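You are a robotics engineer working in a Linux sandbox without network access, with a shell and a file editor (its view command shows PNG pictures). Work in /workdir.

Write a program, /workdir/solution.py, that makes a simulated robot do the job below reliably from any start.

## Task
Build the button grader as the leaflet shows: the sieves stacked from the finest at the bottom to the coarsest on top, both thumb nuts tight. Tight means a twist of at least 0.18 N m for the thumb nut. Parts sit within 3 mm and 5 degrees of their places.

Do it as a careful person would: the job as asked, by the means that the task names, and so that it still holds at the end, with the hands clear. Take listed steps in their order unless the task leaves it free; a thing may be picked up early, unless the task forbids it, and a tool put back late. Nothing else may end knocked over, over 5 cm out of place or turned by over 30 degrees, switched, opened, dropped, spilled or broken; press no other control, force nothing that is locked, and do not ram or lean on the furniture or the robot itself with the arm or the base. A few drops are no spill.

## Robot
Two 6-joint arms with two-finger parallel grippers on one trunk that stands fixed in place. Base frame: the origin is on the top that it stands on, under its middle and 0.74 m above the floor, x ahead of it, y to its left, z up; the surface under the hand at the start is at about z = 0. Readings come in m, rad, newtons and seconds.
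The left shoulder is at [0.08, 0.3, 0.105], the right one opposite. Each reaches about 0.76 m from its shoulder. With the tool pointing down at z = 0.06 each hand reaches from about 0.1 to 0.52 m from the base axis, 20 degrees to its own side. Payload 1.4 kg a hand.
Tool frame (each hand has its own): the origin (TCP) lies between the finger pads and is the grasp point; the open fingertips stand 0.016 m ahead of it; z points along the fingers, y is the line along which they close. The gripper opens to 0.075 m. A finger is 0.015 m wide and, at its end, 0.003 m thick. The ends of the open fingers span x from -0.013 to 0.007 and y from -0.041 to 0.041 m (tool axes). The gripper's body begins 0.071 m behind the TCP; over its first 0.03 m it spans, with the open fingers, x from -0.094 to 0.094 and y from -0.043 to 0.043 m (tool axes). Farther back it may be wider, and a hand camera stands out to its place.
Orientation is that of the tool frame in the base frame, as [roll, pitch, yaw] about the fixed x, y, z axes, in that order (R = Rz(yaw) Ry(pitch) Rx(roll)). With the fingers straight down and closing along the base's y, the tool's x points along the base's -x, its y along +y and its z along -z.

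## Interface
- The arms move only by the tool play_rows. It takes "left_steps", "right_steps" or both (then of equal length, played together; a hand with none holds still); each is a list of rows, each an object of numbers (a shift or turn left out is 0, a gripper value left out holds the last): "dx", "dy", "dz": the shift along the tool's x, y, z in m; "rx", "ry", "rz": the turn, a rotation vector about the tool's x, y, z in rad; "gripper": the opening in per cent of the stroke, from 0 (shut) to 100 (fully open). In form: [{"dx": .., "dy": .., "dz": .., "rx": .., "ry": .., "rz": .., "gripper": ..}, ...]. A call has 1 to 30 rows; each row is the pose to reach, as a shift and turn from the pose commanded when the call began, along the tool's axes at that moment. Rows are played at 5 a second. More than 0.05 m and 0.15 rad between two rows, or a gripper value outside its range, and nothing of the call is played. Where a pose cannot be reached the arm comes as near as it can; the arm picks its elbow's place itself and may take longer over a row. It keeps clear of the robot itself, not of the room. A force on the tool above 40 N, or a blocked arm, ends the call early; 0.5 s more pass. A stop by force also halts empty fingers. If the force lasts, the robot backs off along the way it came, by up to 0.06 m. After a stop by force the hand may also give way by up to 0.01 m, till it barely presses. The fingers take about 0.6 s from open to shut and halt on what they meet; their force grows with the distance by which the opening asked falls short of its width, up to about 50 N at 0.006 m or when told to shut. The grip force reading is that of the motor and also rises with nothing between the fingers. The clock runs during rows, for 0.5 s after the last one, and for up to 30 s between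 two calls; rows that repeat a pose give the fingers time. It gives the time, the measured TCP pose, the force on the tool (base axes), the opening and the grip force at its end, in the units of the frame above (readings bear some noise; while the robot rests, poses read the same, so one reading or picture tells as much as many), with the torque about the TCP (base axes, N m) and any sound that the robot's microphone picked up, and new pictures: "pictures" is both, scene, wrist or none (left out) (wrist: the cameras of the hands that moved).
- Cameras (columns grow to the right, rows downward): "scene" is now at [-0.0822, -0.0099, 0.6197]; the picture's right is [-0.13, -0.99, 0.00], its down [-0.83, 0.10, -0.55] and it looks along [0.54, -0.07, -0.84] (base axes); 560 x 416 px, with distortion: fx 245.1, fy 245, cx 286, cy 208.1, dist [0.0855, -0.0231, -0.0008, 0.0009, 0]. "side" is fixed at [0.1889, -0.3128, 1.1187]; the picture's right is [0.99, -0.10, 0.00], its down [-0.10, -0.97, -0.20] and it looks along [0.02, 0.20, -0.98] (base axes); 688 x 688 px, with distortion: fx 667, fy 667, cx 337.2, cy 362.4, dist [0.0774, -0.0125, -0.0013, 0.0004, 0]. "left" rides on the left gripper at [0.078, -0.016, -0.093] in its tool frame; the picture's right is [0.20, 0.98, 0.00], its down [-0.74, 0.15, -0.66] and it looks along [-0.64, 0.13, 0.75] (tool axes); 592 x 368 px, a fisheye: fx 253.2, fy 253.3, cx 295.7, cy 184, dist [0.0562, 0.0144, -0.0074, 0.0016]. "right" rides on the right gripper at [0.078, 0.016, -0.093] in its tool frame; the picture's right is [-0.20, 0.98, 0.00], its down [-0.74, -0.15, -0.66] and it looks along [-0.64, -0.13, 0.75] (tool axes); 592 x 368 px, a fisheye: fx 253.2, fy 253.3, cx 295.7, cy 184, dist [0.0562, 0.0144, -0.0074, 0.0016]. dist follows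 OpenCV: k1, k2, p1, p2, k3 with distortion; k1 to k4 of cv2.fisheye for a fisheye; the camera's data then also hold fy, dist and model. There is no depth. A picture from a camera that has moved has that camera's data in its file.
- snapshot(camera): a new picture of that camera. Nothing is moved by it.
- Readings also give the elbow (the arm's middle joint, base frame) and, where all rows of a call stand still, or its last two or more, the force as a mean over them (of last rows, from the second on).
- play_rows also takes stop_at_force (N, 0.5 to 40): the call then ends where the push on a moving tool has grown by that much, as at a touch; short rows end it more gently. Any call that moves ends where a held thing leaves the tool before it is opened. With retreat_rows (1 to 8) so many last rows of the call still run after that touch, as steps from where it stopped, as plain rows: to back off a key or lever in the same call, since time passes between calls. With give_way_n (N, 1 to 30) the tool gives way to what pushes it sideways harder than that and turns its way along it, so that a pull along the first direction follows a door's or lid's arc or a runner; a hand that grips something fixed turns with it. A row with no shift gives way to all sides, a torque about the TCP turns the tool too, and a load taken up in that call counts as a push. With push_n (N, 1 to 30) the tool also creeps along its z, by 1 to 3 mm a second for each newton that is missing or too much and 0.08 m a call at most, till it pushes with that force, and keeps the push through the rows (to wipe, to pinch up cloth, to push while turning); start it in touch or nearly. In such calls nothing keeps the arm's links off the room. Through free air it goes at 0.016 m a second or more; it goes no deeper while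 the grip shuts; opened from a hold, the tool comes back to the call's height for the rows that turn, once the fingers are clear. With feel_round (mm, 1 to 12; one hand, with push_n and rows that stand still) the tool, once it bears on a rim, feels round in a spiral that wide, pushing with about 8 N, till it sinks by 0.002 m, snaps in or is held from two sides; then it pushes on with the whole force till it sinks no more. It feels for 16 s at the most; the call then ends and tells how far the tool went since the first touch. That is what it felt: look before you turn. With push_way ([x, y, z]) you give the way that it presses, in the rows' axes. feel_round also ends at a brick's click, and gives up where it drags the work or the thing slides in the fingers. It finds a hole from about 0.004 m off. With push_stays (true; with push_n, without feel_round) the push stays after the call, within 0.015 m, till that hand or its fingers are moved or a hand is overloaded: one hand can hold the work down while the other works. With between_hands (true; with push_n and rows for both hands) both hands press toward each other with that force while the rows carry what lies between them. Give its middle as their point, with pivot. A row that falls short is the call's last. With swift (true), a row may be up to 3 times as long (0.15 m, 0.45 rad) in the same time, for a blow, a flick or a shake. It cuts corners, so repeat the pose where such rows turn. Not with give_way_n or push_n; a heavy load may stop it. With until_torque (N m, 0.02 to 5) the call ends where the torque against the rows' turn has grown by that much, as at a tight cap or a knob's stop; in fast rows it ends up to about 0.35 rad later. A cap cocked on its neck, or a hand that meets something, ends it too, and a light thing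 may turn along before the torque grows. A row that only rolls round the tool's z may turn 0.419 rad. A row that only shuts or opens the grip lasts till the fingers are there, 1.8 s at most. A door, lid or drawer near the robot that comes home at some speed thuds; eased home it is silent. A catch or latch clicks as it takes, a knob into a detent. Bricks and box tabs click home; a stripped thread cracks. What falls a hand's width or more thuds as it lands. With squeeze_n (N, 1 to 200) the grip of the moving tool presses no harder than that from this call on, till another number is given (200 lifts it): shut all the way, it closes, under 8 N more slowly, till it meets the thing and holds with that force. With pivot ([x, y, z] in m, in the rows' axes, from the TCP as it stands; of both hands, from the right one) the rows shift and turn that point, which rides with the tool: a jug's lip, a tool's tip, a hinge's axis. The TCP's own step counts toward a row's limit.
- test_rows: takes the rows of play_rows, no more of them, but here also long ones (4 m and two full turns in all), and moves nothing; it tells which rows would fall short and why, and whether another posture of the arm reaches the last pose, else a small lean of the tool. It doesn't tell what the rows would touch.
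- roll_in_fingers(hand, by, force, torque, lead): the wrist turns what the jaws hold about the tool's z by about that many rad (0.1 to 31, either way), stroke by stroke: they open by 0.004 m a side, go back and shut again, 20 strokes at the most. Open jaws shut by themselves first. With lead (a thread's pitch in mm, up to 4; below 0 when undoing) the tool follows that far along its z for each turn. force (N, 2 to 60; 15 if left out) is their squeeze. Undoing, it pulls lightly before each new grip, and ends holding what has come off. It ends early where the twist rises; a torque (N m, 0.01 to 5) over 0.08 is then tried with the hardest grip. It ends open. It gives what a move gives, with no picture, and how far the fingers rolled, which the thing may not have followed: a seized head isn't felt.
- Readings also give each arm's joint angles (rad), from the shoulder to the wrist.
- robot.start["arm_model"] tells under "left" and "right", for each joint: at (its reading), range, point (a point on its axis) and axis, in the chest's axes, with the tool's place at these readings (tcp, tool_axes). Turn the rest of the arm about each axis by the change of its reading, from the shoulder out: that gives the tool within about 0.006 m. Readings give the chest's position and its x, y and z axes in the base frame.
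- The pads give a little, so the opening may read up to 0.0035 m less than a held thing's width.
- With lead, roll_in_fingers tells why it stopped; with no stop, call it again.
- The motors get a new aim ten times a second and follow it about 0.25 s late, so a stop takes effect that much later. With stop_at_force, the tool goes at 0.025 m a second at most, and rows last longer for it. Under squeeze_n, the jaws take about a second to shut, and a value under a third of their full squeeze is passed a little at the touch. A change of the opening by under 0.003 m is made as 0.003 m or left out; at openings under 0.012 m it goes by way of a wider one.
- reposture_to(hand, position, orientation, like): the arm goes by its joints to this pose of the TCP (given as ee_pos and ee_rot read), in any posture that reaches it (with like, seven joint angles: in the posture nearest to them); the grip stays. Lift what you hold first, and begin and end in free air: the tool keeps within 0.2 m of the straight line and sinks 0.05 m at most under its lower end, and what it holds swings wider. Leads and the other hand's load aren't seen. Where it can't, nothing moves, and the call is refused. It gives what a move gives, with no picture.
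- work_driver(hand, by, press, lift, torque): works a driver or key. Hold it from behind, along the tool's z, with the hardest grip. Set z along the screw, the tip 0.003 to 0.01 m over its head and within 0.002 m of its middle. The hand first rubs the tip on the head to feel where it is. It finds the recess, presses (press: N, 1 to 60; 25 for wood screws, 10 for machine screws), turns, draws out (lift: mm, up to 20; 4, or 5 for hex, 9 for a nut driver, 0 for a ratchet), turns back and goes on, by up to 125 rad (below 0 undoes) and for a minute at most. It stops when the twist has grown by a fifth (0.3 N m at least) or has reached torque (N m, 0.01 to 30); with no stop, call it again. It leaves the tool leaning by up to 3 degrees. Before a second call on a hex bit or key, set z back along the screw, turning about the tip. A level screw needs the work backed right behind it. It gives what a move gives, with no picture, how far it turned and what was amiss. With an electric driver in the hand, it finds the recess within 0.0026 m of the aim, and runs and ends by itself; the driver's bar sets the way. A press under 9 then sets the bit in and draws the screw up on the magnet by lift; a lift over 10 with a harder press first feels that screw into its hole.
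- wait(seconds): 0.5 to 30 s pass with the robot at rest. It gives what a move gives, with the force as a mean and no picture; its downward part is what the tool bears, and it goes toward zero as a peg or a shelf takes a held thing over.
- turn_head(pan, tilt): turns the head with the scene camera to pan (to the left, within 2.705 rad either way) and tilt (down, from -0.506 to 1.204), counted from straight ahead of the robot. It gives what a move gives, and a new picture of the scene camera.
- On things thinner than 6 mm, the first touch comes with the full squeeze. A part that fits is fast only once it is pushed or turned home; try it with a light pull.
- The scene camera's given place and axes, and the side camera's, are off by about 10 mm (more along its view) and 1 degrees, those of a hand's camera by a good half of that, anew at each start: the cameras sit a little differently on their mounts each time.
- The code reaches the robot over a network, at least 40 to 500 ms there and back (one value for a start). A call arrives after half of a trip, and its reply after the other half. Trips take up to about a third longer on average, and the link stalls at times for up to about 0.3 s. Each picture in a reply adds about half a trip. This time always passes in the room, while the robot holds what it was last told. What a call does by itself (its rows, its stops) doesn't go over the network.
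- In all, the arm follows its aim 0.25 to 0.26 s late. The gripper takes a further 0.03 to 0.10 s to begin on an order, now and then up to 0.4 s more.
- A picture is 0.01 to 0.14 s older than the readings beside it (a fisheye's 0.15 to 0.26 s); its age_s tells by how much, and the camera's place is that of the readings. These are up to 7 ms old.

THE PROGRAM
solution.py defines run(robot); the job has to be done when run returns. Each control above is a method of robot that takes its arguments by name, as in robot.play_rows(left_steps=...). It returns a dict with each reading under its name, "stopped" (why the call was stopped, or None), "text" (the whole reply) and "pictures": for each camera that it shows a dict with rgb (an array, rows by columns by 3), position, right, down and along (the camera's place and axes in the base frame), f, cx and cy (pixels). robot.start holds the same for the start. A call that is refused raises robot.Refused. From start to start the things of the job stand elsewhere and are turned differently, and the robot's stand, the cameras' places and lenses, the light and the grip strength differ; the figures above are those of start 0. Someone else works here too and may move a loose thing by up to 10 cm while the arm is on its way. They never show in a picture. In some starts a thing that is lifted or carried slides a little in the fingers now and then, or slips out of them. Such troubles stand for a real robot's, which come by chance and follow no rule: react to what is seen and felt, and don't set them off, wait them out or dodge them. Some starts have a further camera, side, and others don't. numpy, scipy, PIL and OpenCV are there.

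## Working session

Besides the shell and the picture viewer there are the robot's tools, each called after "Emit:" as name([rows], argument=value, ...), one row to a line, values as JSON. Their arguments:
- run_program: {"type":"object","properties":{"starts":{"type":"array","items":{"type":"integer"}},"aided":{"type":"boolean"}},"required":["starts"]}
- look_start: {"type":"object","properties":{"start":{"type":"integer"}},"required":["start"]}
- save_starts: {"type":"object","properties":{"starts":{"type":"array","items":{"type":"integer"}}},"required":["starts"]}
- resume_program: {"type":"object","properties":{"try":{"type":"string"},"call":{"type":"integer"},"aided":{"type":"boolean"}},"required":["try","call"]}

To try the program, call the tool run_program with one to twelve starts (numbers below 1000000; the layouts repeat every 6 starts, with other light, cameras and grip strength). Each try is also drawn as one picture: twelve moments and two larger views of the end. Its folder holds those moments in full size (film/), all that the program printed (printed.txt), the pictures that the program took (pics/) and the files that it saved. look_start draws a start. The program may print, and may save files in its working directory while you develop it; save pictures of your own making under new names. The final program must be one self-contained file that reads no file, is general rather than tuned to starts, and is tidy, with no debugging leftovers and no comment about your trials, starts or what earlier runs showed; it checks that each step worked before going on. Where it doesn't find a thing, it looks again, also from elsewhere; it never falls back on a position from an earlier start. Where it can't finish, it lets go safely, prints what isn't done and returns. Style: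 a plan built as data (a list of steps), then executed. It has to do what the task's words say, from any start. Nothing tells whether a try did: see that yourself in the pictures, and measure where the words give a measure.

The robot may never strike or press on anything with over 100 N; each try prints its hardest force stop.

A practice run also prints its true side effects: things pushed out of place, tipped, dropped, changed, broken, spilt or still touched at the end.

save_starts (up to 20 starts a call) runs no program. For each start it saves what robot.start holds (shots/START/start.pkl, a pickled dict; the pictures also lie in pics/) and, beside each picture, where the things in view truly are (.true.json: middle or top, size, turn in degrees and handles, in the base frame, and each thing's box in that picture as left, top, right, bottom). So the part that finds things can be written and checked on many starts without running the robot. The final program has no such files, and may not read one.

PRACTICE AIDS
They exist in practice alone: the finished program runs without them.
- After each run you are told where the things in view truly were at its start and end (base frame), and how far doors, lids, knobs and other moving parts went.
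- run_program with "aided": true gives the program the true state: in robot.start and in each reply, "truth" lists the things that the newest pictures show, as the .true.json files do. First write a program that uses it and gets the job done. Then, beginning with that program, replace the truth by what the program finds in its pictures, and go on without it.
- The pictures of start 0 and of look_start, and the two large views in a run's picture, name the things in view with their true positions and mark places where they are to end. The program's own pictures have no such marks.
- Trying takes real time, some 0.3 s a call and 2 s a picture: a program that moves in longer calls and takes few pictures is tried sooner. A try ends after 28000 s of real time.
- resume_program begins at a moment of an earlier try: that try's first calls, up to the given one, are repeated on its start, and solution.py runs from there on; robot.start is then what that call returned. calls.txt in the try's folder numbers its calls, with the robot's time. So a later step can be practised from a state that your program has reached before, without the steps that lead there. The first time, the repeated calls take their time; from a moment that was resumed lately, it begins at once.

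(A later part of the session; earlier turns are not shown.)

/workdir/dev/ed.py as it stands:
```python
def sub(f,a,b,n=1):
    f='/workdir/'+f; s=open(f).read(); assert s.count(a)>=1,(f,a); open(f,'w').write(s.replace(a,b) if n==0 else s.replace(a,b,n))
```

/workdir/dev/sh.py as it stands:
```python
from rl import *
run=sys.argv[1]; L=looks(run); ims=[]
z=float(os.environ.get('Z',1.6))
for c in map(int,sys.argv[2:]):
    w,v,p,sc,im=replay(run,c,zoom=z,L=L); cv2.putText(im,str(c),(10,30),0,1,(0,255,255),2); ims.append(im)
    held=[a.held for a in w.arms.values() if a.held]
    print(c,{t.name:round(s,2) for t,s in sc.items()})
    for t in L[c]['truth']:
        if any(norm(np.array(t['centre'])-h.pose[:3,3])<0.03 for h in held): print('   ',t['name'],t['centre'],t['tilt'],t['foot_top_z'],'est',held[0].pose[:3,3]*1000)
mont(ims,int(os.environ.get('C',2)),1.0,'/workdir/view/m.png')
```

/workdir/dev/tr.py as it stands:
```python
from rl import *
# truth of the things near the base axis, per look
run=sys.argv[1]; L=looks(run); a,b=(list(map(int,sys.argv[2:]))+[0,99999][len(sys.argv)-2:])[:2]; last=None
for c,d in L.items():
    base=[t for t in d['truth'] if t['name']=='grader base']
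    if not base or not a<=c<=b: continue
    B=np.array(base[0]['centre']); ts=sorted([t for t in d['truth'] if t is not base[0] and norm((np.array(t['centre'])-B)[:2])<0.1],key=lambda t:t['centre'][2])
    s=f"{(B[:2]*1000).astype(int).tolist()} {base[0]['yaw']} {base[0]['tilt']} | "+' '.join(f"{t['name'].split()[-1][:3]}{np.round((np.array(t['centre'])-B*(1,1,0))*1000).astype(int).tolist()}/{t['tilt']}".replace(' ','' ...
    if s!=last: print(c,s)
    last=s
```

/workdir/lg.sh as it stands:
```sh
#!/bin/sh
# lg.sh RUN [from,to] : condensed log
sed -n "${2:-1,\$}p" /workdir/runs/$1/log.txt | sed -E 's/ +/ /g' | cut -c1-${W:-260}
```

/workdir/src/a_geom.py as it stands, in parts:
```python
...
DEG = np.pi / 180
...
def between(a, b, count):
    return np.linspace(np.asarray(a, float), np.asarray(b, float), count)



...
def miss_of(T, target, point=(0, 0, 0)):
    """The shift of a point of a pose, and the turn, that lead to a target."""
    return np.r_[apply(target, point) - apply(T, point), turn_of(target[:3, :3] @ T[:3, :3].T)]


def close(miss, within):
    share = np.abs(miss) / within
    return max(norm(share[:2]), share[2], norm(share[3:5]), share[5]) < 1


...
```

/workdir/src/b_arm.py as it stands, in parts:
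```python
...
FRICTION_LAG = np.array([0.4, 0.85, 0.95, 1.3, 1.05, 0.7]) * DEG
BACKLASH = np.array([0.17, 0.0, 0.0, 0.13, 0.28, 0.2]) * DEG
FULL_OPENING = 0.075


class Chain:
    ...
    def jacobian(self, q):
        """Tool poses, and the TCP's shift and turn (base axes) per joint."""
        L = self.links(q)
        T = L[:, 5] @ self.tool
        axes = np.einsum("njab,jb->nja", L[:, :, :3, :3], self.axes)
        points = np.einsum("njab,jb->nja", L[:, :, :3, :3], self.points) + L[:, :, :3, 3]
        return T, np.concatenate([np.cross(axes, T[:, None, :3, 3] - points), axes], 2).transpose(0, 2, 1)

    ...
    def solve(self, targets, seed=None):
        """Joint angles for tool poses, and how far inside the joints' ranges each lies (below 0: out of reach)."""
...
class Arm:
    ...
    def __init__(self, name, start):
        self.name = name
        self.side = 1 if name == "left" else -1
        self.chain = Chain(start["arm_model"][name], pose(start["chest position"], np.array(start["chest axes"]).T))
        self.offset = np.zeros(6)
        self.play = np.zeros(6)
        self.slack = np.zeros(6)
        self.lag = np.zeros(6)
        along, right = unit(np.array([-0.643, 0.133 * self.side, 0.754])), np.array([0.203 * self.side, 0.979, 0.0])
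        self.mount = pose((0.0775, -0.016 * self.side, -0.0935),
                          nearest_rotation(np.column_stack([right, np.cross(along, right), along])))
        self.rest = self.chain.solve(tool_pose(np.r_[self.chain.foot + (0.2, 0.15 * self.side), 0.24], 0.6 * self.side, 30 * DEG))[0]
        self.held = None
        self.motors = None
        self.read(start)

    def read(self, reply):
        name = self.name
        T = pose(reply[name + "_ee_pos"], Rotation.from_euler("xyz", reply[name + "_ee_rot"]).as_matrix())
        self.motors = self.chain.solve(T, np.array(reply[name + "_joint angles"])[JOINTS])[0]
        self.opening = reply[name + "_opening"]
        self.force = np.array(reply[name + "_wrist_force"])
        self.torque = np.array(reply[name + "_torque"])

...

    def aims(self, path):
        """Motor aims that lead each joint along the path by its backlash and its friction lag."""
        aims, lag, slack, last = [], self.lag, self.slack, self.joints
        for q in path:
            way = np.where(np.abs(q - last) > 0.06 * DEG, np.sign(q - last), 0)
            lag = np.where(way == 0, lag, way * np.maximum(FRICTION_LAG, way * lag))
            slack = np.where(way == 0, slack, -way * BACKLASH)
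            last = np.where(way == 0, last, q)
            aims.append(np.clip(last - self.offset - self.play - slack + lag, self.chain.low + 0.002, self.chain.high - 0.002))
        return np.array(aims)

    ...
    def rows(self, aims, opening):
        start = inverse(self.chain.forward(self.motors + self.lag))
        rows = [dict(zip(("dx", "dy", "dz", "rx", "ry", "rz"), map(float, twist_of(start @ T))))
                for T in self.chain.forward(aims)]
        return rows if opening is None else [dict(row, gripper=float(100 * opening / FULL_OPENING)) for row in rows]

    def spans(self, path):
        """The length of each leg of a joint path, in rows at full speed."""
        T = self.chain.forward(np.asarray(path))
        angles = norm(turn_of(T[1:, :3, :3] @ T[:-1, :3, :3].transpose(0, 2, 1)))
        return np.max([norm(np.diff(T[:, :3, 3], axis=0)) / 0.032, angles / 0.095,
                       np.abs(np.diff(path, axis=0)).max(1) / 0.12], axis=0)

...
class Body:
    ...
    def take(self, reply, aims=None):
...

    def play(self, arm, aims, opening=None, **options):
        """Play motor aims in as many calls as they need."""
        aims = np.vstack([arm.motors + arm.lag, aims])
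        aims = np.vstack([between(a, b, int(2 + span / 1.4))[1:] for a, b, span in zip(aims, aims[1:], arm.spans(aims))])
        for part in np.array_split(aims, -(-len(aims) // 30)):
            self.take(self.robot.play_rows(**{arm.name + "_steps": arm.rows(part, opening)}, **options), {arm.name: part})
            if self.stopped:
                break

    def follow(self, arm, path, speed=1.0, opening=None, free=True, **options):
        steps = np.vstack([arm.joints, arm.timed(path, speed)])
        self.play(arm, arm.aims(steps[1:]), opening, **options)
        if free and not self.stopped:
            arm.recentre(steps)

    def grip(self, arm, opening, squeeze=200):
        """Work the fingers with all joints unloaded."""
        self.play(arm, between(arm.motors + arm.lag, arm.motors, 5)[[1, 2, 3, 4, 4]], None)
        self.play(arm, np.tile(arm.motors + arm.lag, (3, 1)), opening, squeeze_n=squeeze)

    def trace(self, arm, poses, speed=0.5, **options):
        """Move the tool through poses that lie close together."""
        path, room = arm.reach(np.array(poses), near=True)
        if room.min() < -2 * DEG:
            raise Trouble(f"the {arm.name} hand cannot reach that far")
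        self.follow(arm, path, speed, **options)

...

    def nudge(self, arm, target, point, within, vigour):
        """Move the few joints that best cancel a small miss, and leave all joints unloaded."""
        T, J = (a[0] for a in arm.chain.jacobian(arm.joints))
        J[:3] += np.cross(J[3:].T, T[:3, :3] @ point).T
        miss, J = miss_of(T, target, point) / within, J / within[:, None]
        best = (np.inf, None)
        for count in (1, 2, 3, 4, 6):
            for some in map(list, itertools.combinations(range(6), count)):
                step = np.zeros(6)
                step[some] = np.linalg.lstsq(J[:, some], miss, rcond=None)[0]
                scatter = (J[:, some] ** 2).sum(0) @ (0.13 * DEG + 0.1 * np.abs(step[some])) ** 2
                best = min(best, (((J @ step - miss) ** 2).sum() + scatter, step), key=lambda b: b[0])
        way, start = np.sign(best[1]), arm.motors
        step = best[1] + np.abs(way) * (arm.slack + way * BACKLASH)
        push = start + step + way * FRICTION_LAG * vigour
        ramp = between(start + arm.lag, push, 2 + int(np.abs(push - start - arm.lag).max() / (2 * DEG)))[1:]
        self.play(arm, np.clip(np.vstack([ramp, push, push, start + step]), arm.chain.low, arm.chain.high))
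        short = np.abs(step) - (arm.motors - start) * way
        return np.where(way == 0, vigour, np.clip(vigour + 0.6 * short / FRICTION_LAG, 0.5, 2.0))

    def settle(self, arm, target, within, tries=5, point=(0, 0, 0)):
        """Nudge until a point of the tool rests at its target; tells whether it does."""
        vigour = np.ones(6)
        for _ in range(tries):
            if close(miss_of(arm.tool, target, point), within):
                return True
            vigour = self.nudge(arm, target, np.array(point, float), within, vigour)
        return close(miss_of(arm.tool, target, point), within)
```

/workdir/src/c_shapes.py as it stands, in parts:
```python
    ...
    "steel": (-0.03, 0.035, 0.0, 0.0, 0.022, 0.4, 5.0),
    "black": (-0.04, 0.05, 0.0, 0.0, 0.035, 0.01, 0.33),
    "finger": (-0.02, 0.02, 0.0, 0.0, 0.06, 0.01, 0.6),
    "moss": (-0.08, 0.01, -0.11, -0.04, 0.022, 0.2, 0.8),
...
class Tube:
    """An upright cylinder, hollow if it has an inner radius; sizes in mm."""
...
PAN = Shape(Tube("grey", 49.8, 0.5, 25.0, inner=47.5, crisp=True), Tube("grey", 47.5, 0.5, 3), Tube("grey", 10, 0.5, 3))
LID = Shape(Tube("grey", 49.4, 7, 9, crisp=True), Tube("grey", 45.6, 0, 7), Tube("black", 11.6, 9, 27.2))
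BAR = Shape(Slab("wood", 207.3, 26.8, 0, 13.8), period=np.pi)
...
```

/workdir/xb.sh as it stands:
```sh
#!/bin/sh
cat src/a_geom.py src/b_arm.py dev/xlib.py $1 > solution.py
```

```bash
cd /workdir && for r in 019_start1 019_start2; do ./lg.sh $r | grep -E "STEP|sits|drawn|Trying|SOUND" | cut -c1-110; done; python3 dev/tr.py 019_start2 | tail -5
```

```text
[0 0s] STEP 0 calibrate the left camera t=0 pics=0 cpu=1 real=0
[10 15s] STEP 1 calibrate the right camera t=15 pics=2 cpu=1 real=15
[20 31s] STEP 2 find the parts t=31 pics=4 cpu=1 real=29
[42 76s] STEP 3 set the pan into the ring t=76 pics=11 cpu=8 real=76
[78 134s] drawn [ 2.1 -1.4 -1.3 -0.0 0.8 -1.4]
[82 138s] sits [0.4 0.2 0.2] 0.15 0.37 0.75
[85 144s] STEP 4 stack the yellow sieve t=144 pics=21 cpu=13 real=160
[102 173s] Trying to stack the yellow sieve: there is no clear way for the left hand.
[122 214s] Trying to stack the yellow sieve: there is no clear way for the left hand.
[142 256s] Trying to stack the yellow sieve: there is no clear way for the left hand.
[175 337s] drawn [-1.0 0.8 -2.8 0.4 -1.5 -2.7]
[179 342s] sits [ 1.4 -0.8 0.7] 0.17 0.84 0.7
[189 358s] sits [ 1.0 -0.4 0.5] 0.15 0.62 0.64
[192 363s] STEP 5 stack the green sieve t=363 pics=41 cpu=61 real=440
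[197 376s] Trying to stack the green sieve: the green is no longer where it was.
[214 400s] Trying to stack the green sieve: there is no clear way for the right hand.
[253 476s] drawn [-3.0 1.7 1.5 0.3 -0.3 0.3]
[257 481s] sits [ 0.7 -2.8 1.4] 3.7 4.56 0.68
[264 491s] sits [ 0.3 -2.2 1.9] 3.4 4.88 0.6
[267 497s] Trying to stack the green sieve: the green does not sit right.
[293 533s] drawn [-0.7 -0.9 -0.9 -0.8 -0.8 1.1]
[297 538s] sits [ 1.0 2.2 -0.3] 1.13 0.72 0.74
[307 553s] sits [-0.7 0.1 -0.4] 0.8 0.32 0.69
[310 559s] STEP 6 stack the white sieve t=559 pics=64 cpu=85 real=696
[367 648s] drawn [-2.5 -0.1 -0.0 -0.4 -0.6 0.5]
[371 654s] sits [-0.5 0.7 -1.3] 1.46 -0.06 0.81
[374 659s] STEP 7 stack the blue sieve t=659 pics=76 cpu=89 real=815
[405 712s] drawn [-1.2 1.2 -0.2 -0.5 -1.0 -0.3]
[409 717s] sits [-0.7 2.1 -0.2] 1.12 0.78 0.74
[421 736s] sits [ 1.7 -0.2 -0.1] 0.94 0.7 0.71
[424 742s] STEP 8 stack the orange sieve t=742 pics=85 cpu=93 real=940
[438 768s] Trying to stack the orange sieve: the orange is no longer seen in the fingers.
[460 800s] Trying to stack the orange sieve: the left arm was stopped: stopped in row 7 (left hand): the held 
[497 858s] drawn [ 1.3 -0.8 -2.3 -0.7 0.5 -1.1]
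[501 862s] sits [ 0.7 -2.1 0.4] 0.61 0.92 0.81
[511 878s] sits [ 0.8 -2.4 0.7] 0.35 1.02 0.79
[514 884s] STEP 9 stack the red sieve t=884 pics=103 cpu=106 real=1161
[540 929s] drawn [ 0.3 1.3 0.3 -0.6 1.0 0.6]
[544 934s] sits [ 3.5 -3.5 -0.5] 0.35 -0.23 0.71
[556 954s] sits [0.7 1.3 0.9] 3.1 3.61 0.72
[559 959s] Trying to stack the red sieve: the red does not sit right.
[589 1009s] drawn [ 0.7 -0.5 -0.0 0.6 0.9 -1.4]
[593 1014s] sits [-1.1 -3.1 -0.0] 0.43 0.35 0.79
[603 1030s] sits [0.0 0.4 0.0] 0.33 0.29 0.75
[606 1035s] STEP 10 put the lid on t=1035 pics=119 cpu=116 real=1516
[639 1082s] Trying to put the lid on: the lid is no longer seen in the fingers.
[683 1156s] drawn [-0.6 0.5 -3.0 -0.6 0.1 -1.2]
[687 1160s] sits [ 0.9 -0.1 0.2] 0.52 0.68 0.8
[0 0s] STEP 0 calibrate the left camera t=0 pics=0 cpu=1 real=0
[10 16s] STEP 1 calibrate the right camera t=16 pics=2 cpu=1 real=15
[20 32s] STEP 2 find the parts t=32 pics=4 cpu=1 real=29
[42 81s] STEP 3 set the pan into the ring t=81 pics=11 cpu=9 real=82
[77 138s] drawn [-0.7 0.3 -0.6 -0.5 -0.6 -0.1]
[81 142s] sits [ 1.3 -1.3 -0.9] 1.03 0.01 0.72
[84 148s] STEP 4 stack the yellow sieve t=148 pics=20 cpu=12 real=162
[101 179s] Trying to stack the yellow sieve: there is no clear way for the left hand.
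[121 222s] Trying to stack the yellow sieve: there is no clear way for the left hand.
[141 269s] Trying to stack the yellow sieve: there is no clear way for the left hand.
[176 340s] drawn [ 1.0 1.2 -2.1 0.1 0.9 1.0]
[180 345s] sits [ 0.3 -1.2 0.9] 0.32 1.22 0.73
[183 350s] STEP 5 stack the green sieve t=350 pics=40 cpu=53 real=418
[201 381s] Trying to stack the green sieve: there is no clear way for the right hand.
[221 422s] Trying to stack the green sieve: there is no clear way for the right hand.
[242 475s] Trying to stack the green sieve: there is no clear way for the right hand.
[263 519s] Trying to stack the green sieve: there is no clear way for the right hand.
[302 600s] drawn [-0.8 0.8 -0.5 -1.0 -0.5 0.6]
[306 604s] sits [ 0.9 -0.3 0.1] 0.27 0.36 0.96
[309 610s] STEP 6 stack the white sieve t=610 pics=65 cpu=105 real=742
[342 669s] drawn [-3.3 -0.4 0.3 0.4 -0.6 -0.4]
[346 674s] sits [ 1.1 -2.2 3.3] 4.35 7.09 0.73
[355 688s] sits [-0.2 -0.3 3.1] 3.95 6.53 0.7
[358 694s] Trying to stack the white sieve: the white does not sit right.
[389 747s] drawn [-0.5 -0.1 -0.0 -0.4 -1.2 1.5]
[393 752s] sits [ 1.4 2.8 -0.8] 1.26 0.25 0.67
[405 771s] sits [-1.3 -1.4 1.7] 2.43 3.77 0.75
[408 777s] Trying to stack the white sieve: the white does not sit right.
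[443 827s] drawn [-0.3 -0.4 0.9 -0.1 -1.5 2.3]
[447 832s] sits [-0.8 2.3 -0.9] 1.1 0.1 0.66
[457 848s] sits [-1.2 -0.5 0.5] 0.69 1.14 0.67
[460 854s] STEP 7 stack the blue sieve t=854 pics=93 cpu=118 real=1119
[486 898s] drawn [-0.5 -0.3 -0.5 -0.5 -0.8 0.7]
[490 902s] sits [-0.6 0.9 0.1] 0.44 0.5 0.65
[493 908s] STEP 8 stack the orange sieve t=908 pics=100 cpu=122 real=1190
[532 978s] drawn [-1.7 1.3 -0.9 0.5 -0.8 -0.2]
[536 982s] sits [-0.9 0.2 -1.1] 0.91 -0.3 0.75
[539 988s] STEP 9 stack the red sieve t=988 pics=109 cpu=128 real=1328
[580 1054s] drawn [-0.5 -0.5 -0.5 0.5 -0.7 -1.4]
[584 1059s] sits [ 0.1 1.3 -0.6] 0.78 0.04 0.68
[593 1073s] sits [-1.0 0.4 -0.1] 0.21 0.06 0.72
[596 1080s] STEP 10 put the lid on t=1080 pics=121 cpu=136 real=1491
[606 1097s] Trying to put the lid on: the lid is no longer where it was.
[618 1112s] Trying to put the lid on: the lid is no longer where it was.
[630 1128s] Trying to put the lid on: the lid is no longer where it was.
[639 1140s] Trying to put the lid on: the lid is no longer where it was.
[670 1189s] drawn [-0.2 0.3 -1.5 -0.6 -0.7 0.7]
[674 1194s] sits [-0.1 3.2 1.4] 0.45 1.79 0.77
[685 1212s] sits [-1.1 2.1 1.0] 0.26 1.2 0.79
659 [281, -58] -89.0 0 | sie[-3,-1,140]/0 sie[-2,-2,164]/0 lid[0,0,217]/8
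662 [281, -58] -89.0 0 | sie[-3,-1,140]/0 sie[-2,-2,164]/0 lid[-1,2,198]/5
665 [281, -58] -89.0 0 | sie[-3,-1,140]/0 sie[-2,-2,164]/0 lid[1,0,200]/6
674 [281, -58] -89.0 0 | sie[-3,0,140]/0 sie[-3,1,164]/0 lid[-3,1,187]/0
685 [281, -58] -89.0 0 | sie[-3,0,140]/0 sie[-3,1,164]/0 lid[-2,1,187]/0
```

```bash
cd /workdir && cat dev/e2.py; for r in 008 009 010 011 012 013; do echo == $r; head -c 1500 runs/${r}_start0/printed.txt; done | cut -c1-200 | head -90
```

```text
def run(robot):
    x=X(robot); b,L,R=x.b,x.L,x.R
    try:
        x.go(L,tool_pose([0.36,0.3,0.25],0,35*DEG))
        x.go(R,tool_pose([0.36,-0.3,0.32],0,45*DEG)); x.go(R,tool_pose([0.40,-0.06,0.33],70*DEG,45*DEG))
        T=grasp_at([0.273,0.393,0.010],0.4,30*DEG)
        x.go(L,raised(T,0.07),0.055); b.line(L,T); b.settle(L,T); x.snap('open','left')
        b.grip(L,0,6); print('opening',L.opening); b.line(L,raised(T,0.07))
        x.go(L,tool_pose([0.3,0.25,0.3],-20*DEG,40*DEG))
        P=np.array([0.27,0.033,0.237]); h=-52*DEG
        def nut(tag,*cams):
            t=x.near(x.snap(tag,'left',*cams),'thumb nut',L.tool[:3,3]); return t
        T=grasp_at(P+[0,0,0.03],h+30*DEG,30*DEG); x.go(L,T); b.settle(L,T)
        for k in range(3):
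            t=nut('hover','right'); print(brief(t)); T=shifted(L.tool,P+[0,0,0.013]-t['centre']); T[:3,:3]=tool_pose(P,h+30*DEG,30*DEG)[:3,:3]; b.settle(L,T,0.5*MM)
        for k in range(7):
            T=raised(T,-0.003); b.line(L,T,0.2); t=nut('down','right'); print('down',(L.tool[:3,3]-T[:3,3])*1000,t['centre'],t['yaw'],t['tilt'],L.force)
            if L.tool[2,3]-T[2,3]>0.004: break
        for s in range(3):
            path=L.reach(np.array([about(P,-a*DEG)@T for a in range(5,61,5)]),near=True)[0]
            b.follow(L,path,0.6); t=nut('turned','right'); print('turned',b.stopped,t['centre'],t['yaw'],t['tilt'],L.force,L.torque*100)
            E=L.tool
            L.lag*=0; b.grip(L,0.05); t=nut('opened','right'); print('opened',t['centre'],t['yaw'],t['tilt'])
            if t['centre'][2]<0.2: break
            G=grasp_at(np.array(t['centre'])+[0,0,0.001],h+30*DEG,30*DEG)
            b.follow(L,L.reach(np.array([about(P,-a*DEG)@G for a in range(55,-1,-5)]),near=True)[0]); b.settle(L,G)
            b.grip(L,0,5); T=raised(L.tool,-0.002)
    finally: x.save()
== 008
True [1.6, 1.6, 0.9, 0.8, 0.8, 0.5, 0.5, 0.2] wait [-0.02  0.21 -0.24] down [-0.92  0.11 -1.24]
True [1.4, 0.9, 0.4, 0.3] wait [ 0.3  -0.17  0.34] down [-0.8   0.03 -0.77]
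True [1.2, 0.6, 0.4] wait [-0.22 -0.3  -0.63] down [-0.42 -0.2  -1.23]
True [1.2, 0.4] wait [-0.24  0.28  0.01] down [-0.84 -0.02 -1.19]
True [1.4, 1.6, 1.1, 0.9, 0.0] wait [0.01 0.01 0.91] down [-1.49 -0.29  0.11]
True [0.2] wait [-0.3   0.94 -0.52] down [ 0.3   1.94 -0.92]
False [1.8, 2.0, 1.1, 1.7, 1.3, 1.6, 0.9, 1.1, 1.0, 0.4, 0.5] wait [-0.02  0.48 -0.39] down [-0.92 -0.32  0.01]
True [0.7, 0.2] wait [-0.13  0.27 -0.94] down [-1.53  0.87 -2.04]
True [2.9, 0.5, 0.5, 0.3] wait [-0.01 -0.29 -0.21] down [-0.41  1.31 -0.41]
False [1.3, 1.3, 1.0, 1.0, 0.8, 0.5, 0.5, 3.1, 0.6, 0.3, 0.5] wait [-0.25  0.43  0.34] down [-0.45  0.13 -0.96]
True [0.9, 1.2, 0.9, 0.8, 0.8, 0.8, 1.9, 0.6, 0.5, 0.4, 0.3] wait [ 0.01  0.39 -0.67] down [-0.79 -0.41 -2.47]
True [1.3, 0.9, 0.8, 0.9, 1.3, 1.1, 0.6, 0.9, 0.6, 0.5, 0.3] wait [-0.2   0.18 -0.29] down [-1.5  -0.02 -1.29]
True [1.0, 1.5, 0.9, 0.9, 1.0, 0.6, 1.1, 0.4] wait [-0.44 -0.16 -1.28] down [-0.74  0.04 -1.88]
False [0.4, 1.3, 0.4, 0.4, 0.6, 1.3, 0.7, 0.8, 0.5, 0.4, 0.5] wait [ 0.01  0.49 -0.14] down [-0.99  0.89 -2.24]
False [1.1, 0.6, 0.5, 0.8, 0.6, 1.0, 1.7, 0.8, 0.7, 1.1, 0.8] wait [-0.92 -0.18 -1.43] down [-2.12  0.12 -1.83]
True [2.3, 2.0, 1.9, 0.1] wait [ 0.03 -0.01  0.07] down [-2.17  1.69 -3.83]
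== 009
yellow opening 0.0054
yellow [  9.5 -47.4   8.5] 15
yellow [ 10.7 -44.8   9.3] 31
unreachable left [420. 100. 450.] -1.0
yellow [ 10.2 -46.5   8. ] 26
yellow [  8.5 -47.8   9.5] 60
yellow [ 10.2 -45.7  10.9] 87
yellow [  5.1 -46.2  10.1] 91
nut opening 0.0309
nut [10.  -0.6  6.5] 17
nut [10.9  0.7  6.9] 32
unreachable left [420. 100. 450.] -1.0
nut [10.4 -0.7  5.7] 27
nut [ 8.4 -1.7  8.2] 62
nut [9.7 1.  8.5] 88
nut [5.  0.2 8.9] 89
washer opening 0.016
washer [14.2 -0.9  7.7] 17
washer [15.2  0.4  7.9] 35
unreachable left [420. 100. 450.] -1.0
washer [14.5 -0.7  6.6] 29
washer [13.2 -1.7  9.6] 68
washer [15.3 -0.  10.5] 90
washer [10.   1.3 10.5] 89
== 010
unreachable right [400. -60. 330.] -1.0
opening 0.0309
thumb nut c=[0.264, 0.036, 0.265] size=[0.032, 0.032, 0.018] yaw=-158.0 tilt=1 z=[0.255, 0.274]
thumb nut c=[0.268, 0.033, 0.249] size=[0.032, 0.032, 0.018] yaw=-158.0 tilt=4 z=[0.239, 0.259]
thumb nut c=[0.269, 0.034, 0.248] size=[0.032, 0.032, 0.018] yaw=-158.0 tilt=4 z=[0.238, 0.259]
down [-1.8  2.  -1.9] [0.267, 0.034, 0.246] -159.0 1 [ 0.9 -6.5  6.9]
down [-1.8  2.1  0.8] [0.267, 0.034, 0.246] -159.0 1 [ 0.9 -4.1  5.9]
down [-1.   2.3  3.6] [0.268, 0.034, 0.246] -159.0 1 [-1.8 -1.7  9.7]
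down [-1.9  2.1  6.2] [0.268, 0.034, 0.246] -159.0 2 [ 0.2 -3.8  9.9]
turned None [0.268, 0.03, 0.243] 142.0 0 [-3.4  1.4 -4.6] [-3. 11. 16.]
opened [0.268, 0.03, 0.243] 142.0 0
turned None [0.268, 0.03, 0.243] 82.0 0 [-5.   3.2 -0.5] [-6.  4. 15.]
opened [0.268, 0.03, 0.243] 82.0 0
turned None [0.268, 0.03, 0.243] 21.0 0 [-4.4  3.   0.5] [ 2. -7. 17.]
opened [0.268, 0.03, 0.243] 21.0 0
== 011
0 None [0.268, 0.03, 0.242] -63.0 0 base [0.269, -0.056] -89.0 [-5.6  3.  -0.2] 0.14 [ 0.4 -0.2  0.5]
1 None [0.268, 0.03, 0.242] -147.0 0 base [0.269, -0.056] -89.0 [-5.3  3.7 -0.1] 0.12 [ 0.4 -0.1  0.7]
2 None [0.268, 0.03, 0.242] 130.0 0 base [0.269, -0.056] -89.0 [-6.4  2.1 -0.9] 0.18 [ 0.2 -0.3  0.8]
3 None [0.268, 0.03, 0.241] 46.0 0 base [0.269, -0.056] -89.0 [-4.6  3.1  0.9] 0.15 [ 0.1 -0.2  0.8]
4 None [0.268, 0.03, 0.241] -38.0 0 base [0.269, -0.056] -89.0 [-5.3  3.6 -0.5] 0.15 [ 0.4 -0.1  0.4]
5 None [0.268, 0.03, 0.241] -122.0 0 base [0.269, -0.056] -89.0 [-4.3  3.4  0. ] 0.19 [ 0.4 -0.2  0.9]
6 None [0.268, 0.03, 0.241] 156.0 0 base [0.269, -0.056] -89.0 [-5.7  3.2  0.5] 0.15 [ 0.1 -0.2  0.8]
7 None [0.268, 0.03, 0.24] 73.0 0 base [0.269, -0.056] -89.0 [-5.8  3.5 -0.8] 0.16 [ 0.4 -0.2  1. ]
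8 None [0.268, 0.03, 0.24] -12.0 0 base [0.269, -0.056] -89.0 [-4.3  3.5 -0.3] 0.17 [ 0.  -0.3  0.9]
9 None [0.268, 0.03, 0.24] -95.0 0 base [0.269, -0.056] -89.0 [-5.4  3.2 -0.7] 0.2 [ 0.4 -0.3  0.9]
10 None [0.268, 0.03, 0.239] -177.0 0 base [0.269, -0.056] -89.0 [-5.2  3.3  0.1] 0.14 [ 0.3 -0.3  0.9]
11 None [0.268, 0.03, 0.239] 99.0 0 base [0.269, -0.056] -89.0 [-6.4  4.9 -0.6] 0.14 [ 0.5 -0.3  0.5]
12 None [0.268, 0.03, 0.239] 14.0 0 base [0.269, -0.056] -89.0 [-7.   3.9 -0.1] 0.14 [ 0.1 -0.3  1. ]
13 None [0.268, 0.03, 0.238] -69.0 0 base [0.269, -0.056] -89.0 [-5.2  3.6 -0.1] 0.21 [ 0.5 -0.2  0.9]
14 None [0.268, 0.03, 0.238] -152.0 0 base [0.269, -0.056] -89.0 [-5.8  2== 012
[0] STEP 0 calibrate the hand cameras t=0 pics=0 cpu=0
[20] STEP 1 find the parts t=32 pics=4 cpu=1
[42] STEP 2 set the pan into the ring t=78 pics=11 cpu=5
[66] Traceback (most recent call last):
  File "solution.py", line 1568, in run
    execute(worker, steps_from(worker, first, CONFIG.get('last')))
    ~~~~~~~^^^^^^^^^^^^^^^^^^^^^^^^^^^^^^^^^^^^^^^^^^^^^^^^^^^^^^^
  File "solution.py", line 1424, in execute
    action(worker, *arguments)
    ~~~~~~^^^^^^^^^^^^^^^^^^^^
  File "solution.py", line 1400, in install
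    arm, yaw = self.pick(self.things[name], seat)
               ~~~~~~~~~^^^^^^^^^^^^^^^^^^^^^^^^^
  File "solution.py", line 1541, in pick
    return _pick(self, thing, *a, **kw)
  File "solution.py", line 1328, in pick
```

```bash
cd /workdir && ./lg.sh 019_start1 | awk -F'[][ ]' '($2>=428 && $2<=470) || ($2>=612 && $2<=645)' | cut -c1-230; python3 dev/sh.py 019_start1 438 459 639 636 2>&1 | cut -c1-200
```

```text
[428 753s] look left base:0.81 yellow:0.59 orange:0.81 | base [-5.6 -6.6 0.4] tilt 0.2/0 yaw -1.3; orange [ 2.1 -6.2 -0.4] tilt 0.1/0;
[431 756s] look left base:0.76 orange:0.86 pan:0.54 | base [-5.7 -6.3 0.4] tilt 0.2/0 yaw -1.4; orange [ 2.0 -6.6 -0.4] tilt 0.1/0;
[434 760s] look left base:0.79 orange:0.84 | base [-5.6 -6.3 0.4] tilt 0.2/0 yaw -1.4; orange [ 2.2 -6.7 -0.4] tilt 0.1/0;
[438 768s] STOPPED stopped in row 5 (left hand): the held thing left the tool; the commanded pose is now the measured one
[438 768s] Trying to stack the orange sieve: the orange is no longer seen in the fingers.
[440 770s] look scene base:0.89 yellow:0.52 green:0.60 white:0.53 pan:0.40 orange:0.97 | base [-5.5 -6.6 0.4] tilt 0.2/0 yaw -1.4; orange [ 2.4 -10.0 -0.4] tilt 0.0/0;
[440 770s] chose 5.19 left 145.0 [ -7.3 -48.5 28.5 0.0 0.0 0.0]
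[443 774s] look left base:0.81 yellow:0.59 orange:0.86 pan:0.46 | base [-5.2 -6.5 0.4] tilt 0.2/0 yaw -1.7; orange [ 2.4 -7.5 -0.4] tilt 0.0/0;
[446 778s] look left base:0.81 orange:0.89 | base [-5.3 -6.5 0.4] tilt 0.2/0 yaw -1.7; orange [ 2.4 -8.1 -0.4] tilt 0.1/0;
[449 781s] look left base:0.85 orange:0.92 pan:0.59 | base [-5.2 -6.5 0.4] tilt 0.2/0 yaw -1.8; orange [ 2.0 -7.9 -0.5] tilt 0.2/0;
[459 794s] look left base:0.83 orange:0.89 | orange [ 2.3 -7.0 -0.1] tilt 3.2/3; base [-5.2 -6.4 0.4] tilt 0.2/0 yaw -1.8;
[460 800s] STOPPED stopped in row 7 (left hand): the held thing left the tool; the commanded pose is now the measured one
[460 800s] Trying to stack the orange sieve: the left arm was stopped: stopped in row 7 (left hand): the held thing left the tool; the commanded pose is now the measured one.
[462 801s] look scene base:0.89 yellow:0.52 white:0.56 pan:0.40 orange:0.83 | base [-5.2 -6.5 0.5] tilt 0.2/0 yaw -1.8; orange [ 0.9 -6.7 -0.4] tilt 0.0/0;
[462 801s] chose 5.28 left 150.0 [-6.4 48.5 29.1 0.0 0.0 0.0]
[465 806s] look left base:0.80 orange:0.83 | base [-5.1 -6.3 0.5] tilt 0.2/0 yaw -1.9; orange [ 0.5 -6.5 -0.4] tilt 0.0/0;
[468 810s] look left base:0.83 orange:0.74 pan:0.52 | base [-5.0 -6.3 0.5] tilt 0.2/0 yaw -2.0; orange [ 1.1 -7.5 -0.4] tilt 0.0/0;
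[612 1044s] look right lid:0.86 | base [-5.4 -6.1 0.5] tilt 0.2/0 yaw -1.5; lid [-14.5 -6.8 -0.3] tilt 0.2/0;
[615 1047s] look right lid:0.87 | base [-5.4 -6.1 0.5] tilt 0.2/0 yaw -1.6; lid [-14.6 -6.7 -0.3] tilt 0.2/0;
[625 1063s] look right lid:0.79 | lid [-13.7 -8.3 0.6] tilt 1.1/1; base [-5.4 -6.1 0.5] tilt 0.2/0 yaw -1.6;
[628 1070s] look right base:0.63 red:0.54 lid:0.41 | lid [-7.8 -7.9 2.8] tilt 6.9/8; base [-5.4 -6.1 0.5] tilt 0.2/0 yaw -1.6;
[630 1072s] look right base:0.67 red:0.56 lid:0.41 | lid [-7.9 -7.9 2.6] tilt 6.9/8; base [-5.4 -6.2 0.5] tilt 0.2/0 yaw -1.6;
[632 1074s] look right base:0.60 red:0.55 lid:0.46 | lid [-8.0 -7.8 2.4] tilt 6.8/8; base [-5.4 -6.2 0.5] tilt 0.2/0 yaw -1.6;
[635 1078s] look right base:0.64 lid:0.36 | lid [-8.3 -8.6 2.5] tilt 5.6/6; base [-5.4 -6.5 0.5] tilt 0.2/0 yaw -1.5;
[637 1080s] look right base:0.78 lid:0.44 | lid [-8.3 -8.8 2.0] tilt 5.8/6; base [-5.6 -6.7 0.5] tilt 0.2/0 yaw -1.5;
[639 1082s] look right base:0.89 lid:0.45 | lid [-8.4 -8.1 1.6] tilt 5.9/6; base [-5.7 -6.9 0.5] tilt 0.2/0 yaw -1.5;
[639 1082s] Trying to put the lid on: the lid is no longer seen in the fingers.
[645 1099s] chose 5.88 right 155.0 [-5.5 0.0 28.7 0.0 0.0 0.0]
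Traceback (most recent call last):
  File "/workdir/dev/sh.py", line 5, in <module>
    w,v,p,sc,im=replay(run,c,zoom=z,L=L); cv2.putText(im,str(c),(10,30),0,1,(0,255,255),2); ims.append(im)
                ~~~~~~^^^^^^^^^^^^^^^^^^
  File "/workdir/dev/rl.py", line 25, in replay
    d=(L or looks(run))[call]; w=thaw(d['state']); p=pic_of(run,d); v=w.scene.view(d['cam'],p)
      ~~~~~~~~~~~~~~~~~^^^^^^
KeyError: 438
```

```bash
cd /workdir && cat > /tmp/e.py <<'EOF'
import sys; sys.path.insert(0,'/workdir/dev')
from ed import sub
# ---- colours
sub('src/c_shapes.py','''    "black": (-0.04, 0.05, 0.0, 0.0, 0.035, 0.01, 0.33),
''','''    "black": (-0.04, 0.05, 0.0, 0.0, 0.035, 0.01, 0.35),
    "glossy": (-0.04, 0.05, 0.0, 0.0, 0.035, 0.01, 0.65),
''')
sub('src/c_shapes.py','Tube("black", 11.6, 9, 27.2)','Tube("glossy", 11.6, 9, 27.2)')
# ---- arm
sub('src/b_arm.py','''FULL_OPENING = 0.075
''','''SCATTER = np.array([0.2, 0.2, 0.45, 0.1, 0.1, 0.1]) * DEG
SHOULDER_JOINT = 1
FULL_OPENING = 0.075
''')
sub('src/b_arm.py','''    def aims(self, path):''','''    def miss(self, target, point):
        """The way from a point of the tool to its target, and each joint's effect on that point.

        Height is counted along the shoulder's arc, on which the tool sinks most truly."""
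        T, J = (a[0] for a in self.chain.jacobian(self.joints))
        J[:3] += np.cross(J[3:].T, T[:3, :3] @ point).T
        shear = np.eye(6)
        shear[:2, 2] = np.clip(-J[:2, SHOULDER_JOINT] / J[2, SHOULDER_JOINT], -1, 1)
        return shear @ miss_of(T, target, point), shear @ J

    def sunk(self, depth):
        """The posture in which the shoulder alone has lowered the tool by a depth."""
        rate = self.chain.jacobian(self.joints)[1][0, 2, SHOULDER_JOINT]
        return self.joints - np.eye(6)[SHOULDER_JOINT] * depth / rate

    def aims(self, path):''')
s=open('/workdir/src/b_arm.py').read()
a=s.index('    def play(self, arm, aims'); b=s.index('    def follow(self')
s=s[:a]+'''    def send(self, arm, rows, aims, **options):
        self.take(self.robot.play_rows(**{arm.name + "_steps": rows}, **options), {arm.name: aims})

    def play(self, arm, aims, opening=None, **options):
        """Play motor aims in as many calls as they need."""
        aims = np.vstack([arm.motors + arm.lag, aims])
        aims = np.vstack([between(a, b, int(2 + span / 1.45))[1:] for a, b, span in zip(aims, aims[1:], arm.spans(aims))])
        for part in np.array_split(aims, -(-len(aims) // 30)):
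            self.send(arm, arm.rows(part, opening), part, **options)
            if self.stopped:
                break

'''+s[b:]
a=s.index('    def grip(self'); b=s.index('    def trace(self')
s=s[:a]+'''    def grip(self, arm, opening, squeeze=200):
        """Unload all joints, then work the fingers."""
        aims = between(arm.motors + arm.lag, arm.motors, 4)[[1, 2, 3, 3, 3, 3]]
        self.send(arm, arm.rows(aims[:4], None) + arm.rows(aims[4:], opening), aims, squeeze_n=squeeze)

'''+s[b:]
a=s.index('    def nudge(self')
s=s[:a]+'''    def nudge(self, arm, target, point, within, vigour):
        """Jog the few joints that best cancel a small miss past their friction, and leave all joints unloaded."""
        miss, J = arm.miss(target, point)
        miss, J, best = miss / within, J / within[:, None], (np.inf, None)
        for count in range(1, 7):
            for some in map(list, itertools.combinations(range(6), count)):
                step, doubt = np.zeros(6), (J[:, some] ** 2).sum(0)
                step[some] = np.linalg.solve(J[:, some].T @ J[:, some] + np.diag(0.03 * doubt), J[:, some].T @ miss)
                cost = ((J @ step - miss) ** 2).sum() + 0.5 * doubt @ (SCATTER[some] ** 2 + 0.06 * step[some] ** 2)
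                best = min(best, (cost, step), key=lambda b: b[0])
        way, start = np.sign(best[1]), arm.motors
        step = best[1] + np.abs(way) * (arm.slack + way * BACKLASH)
        size = np.abs(step) / FRICTION_LAG
        jog = np.interp(size, (0, 0.16, 0.67, 2.0), (1.4, 2.0, 1.83, 1.5)) * vigour + size * (size > 0.16)
        moves = way * FRICTION_LAG * np.array([0 * size, jog, size + np.clip(size - 1, 0, 1), size])
        self.play(arm, np.clip(start + moves, arm.chain.low, arm.chain.high))
        short = size - (arm.motors - start) * way / FRICTION_LAG
        return np.where(way == 0, vigour, np.clip(vigour + 0.4 * short, 0.6, 1.8))

    def settle(self, arm, target, within, tries=5, point=(0, 0, 0)):
        """Nudge until a point of the tool rests at its target; tells whether it does."""
        point = np.array(point, float)
        for _ in range(tries):
            if close(arm.miss(target, point)[0], within):
                return True
            arm.vigour = self.nudge(arm, target, point, within, 0.8 * arm.vigour + 0.2)
        return close(arm.miss(target, point)[0], within)

'''
open('/workdir/src/b_arm.py','w').write(s)
sub('src/b_arm.py','''        self.lag = np.zeros(6)
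        along''','''        self.lag = np.zeros(6)
        self.vigour = np.ones(6)
        along''')
EOF
python3 /tmp/e.py; python3 - <<'EOF'
import numpy as np
size=np.array([0.02,0.1,0.16,0.17,0.3,0.67,1,2,3])
print(np.interp(size, (0, 0.16, 0.67, 2.0), (1.4, 2.0, 1.83, 1.5)) + size * (size > 0.16))
EOF
```

```text
[1.475      1.775      2.         2.16666667 2.25333333 2.5
 2.7481203  3.5        4.5       ]
```

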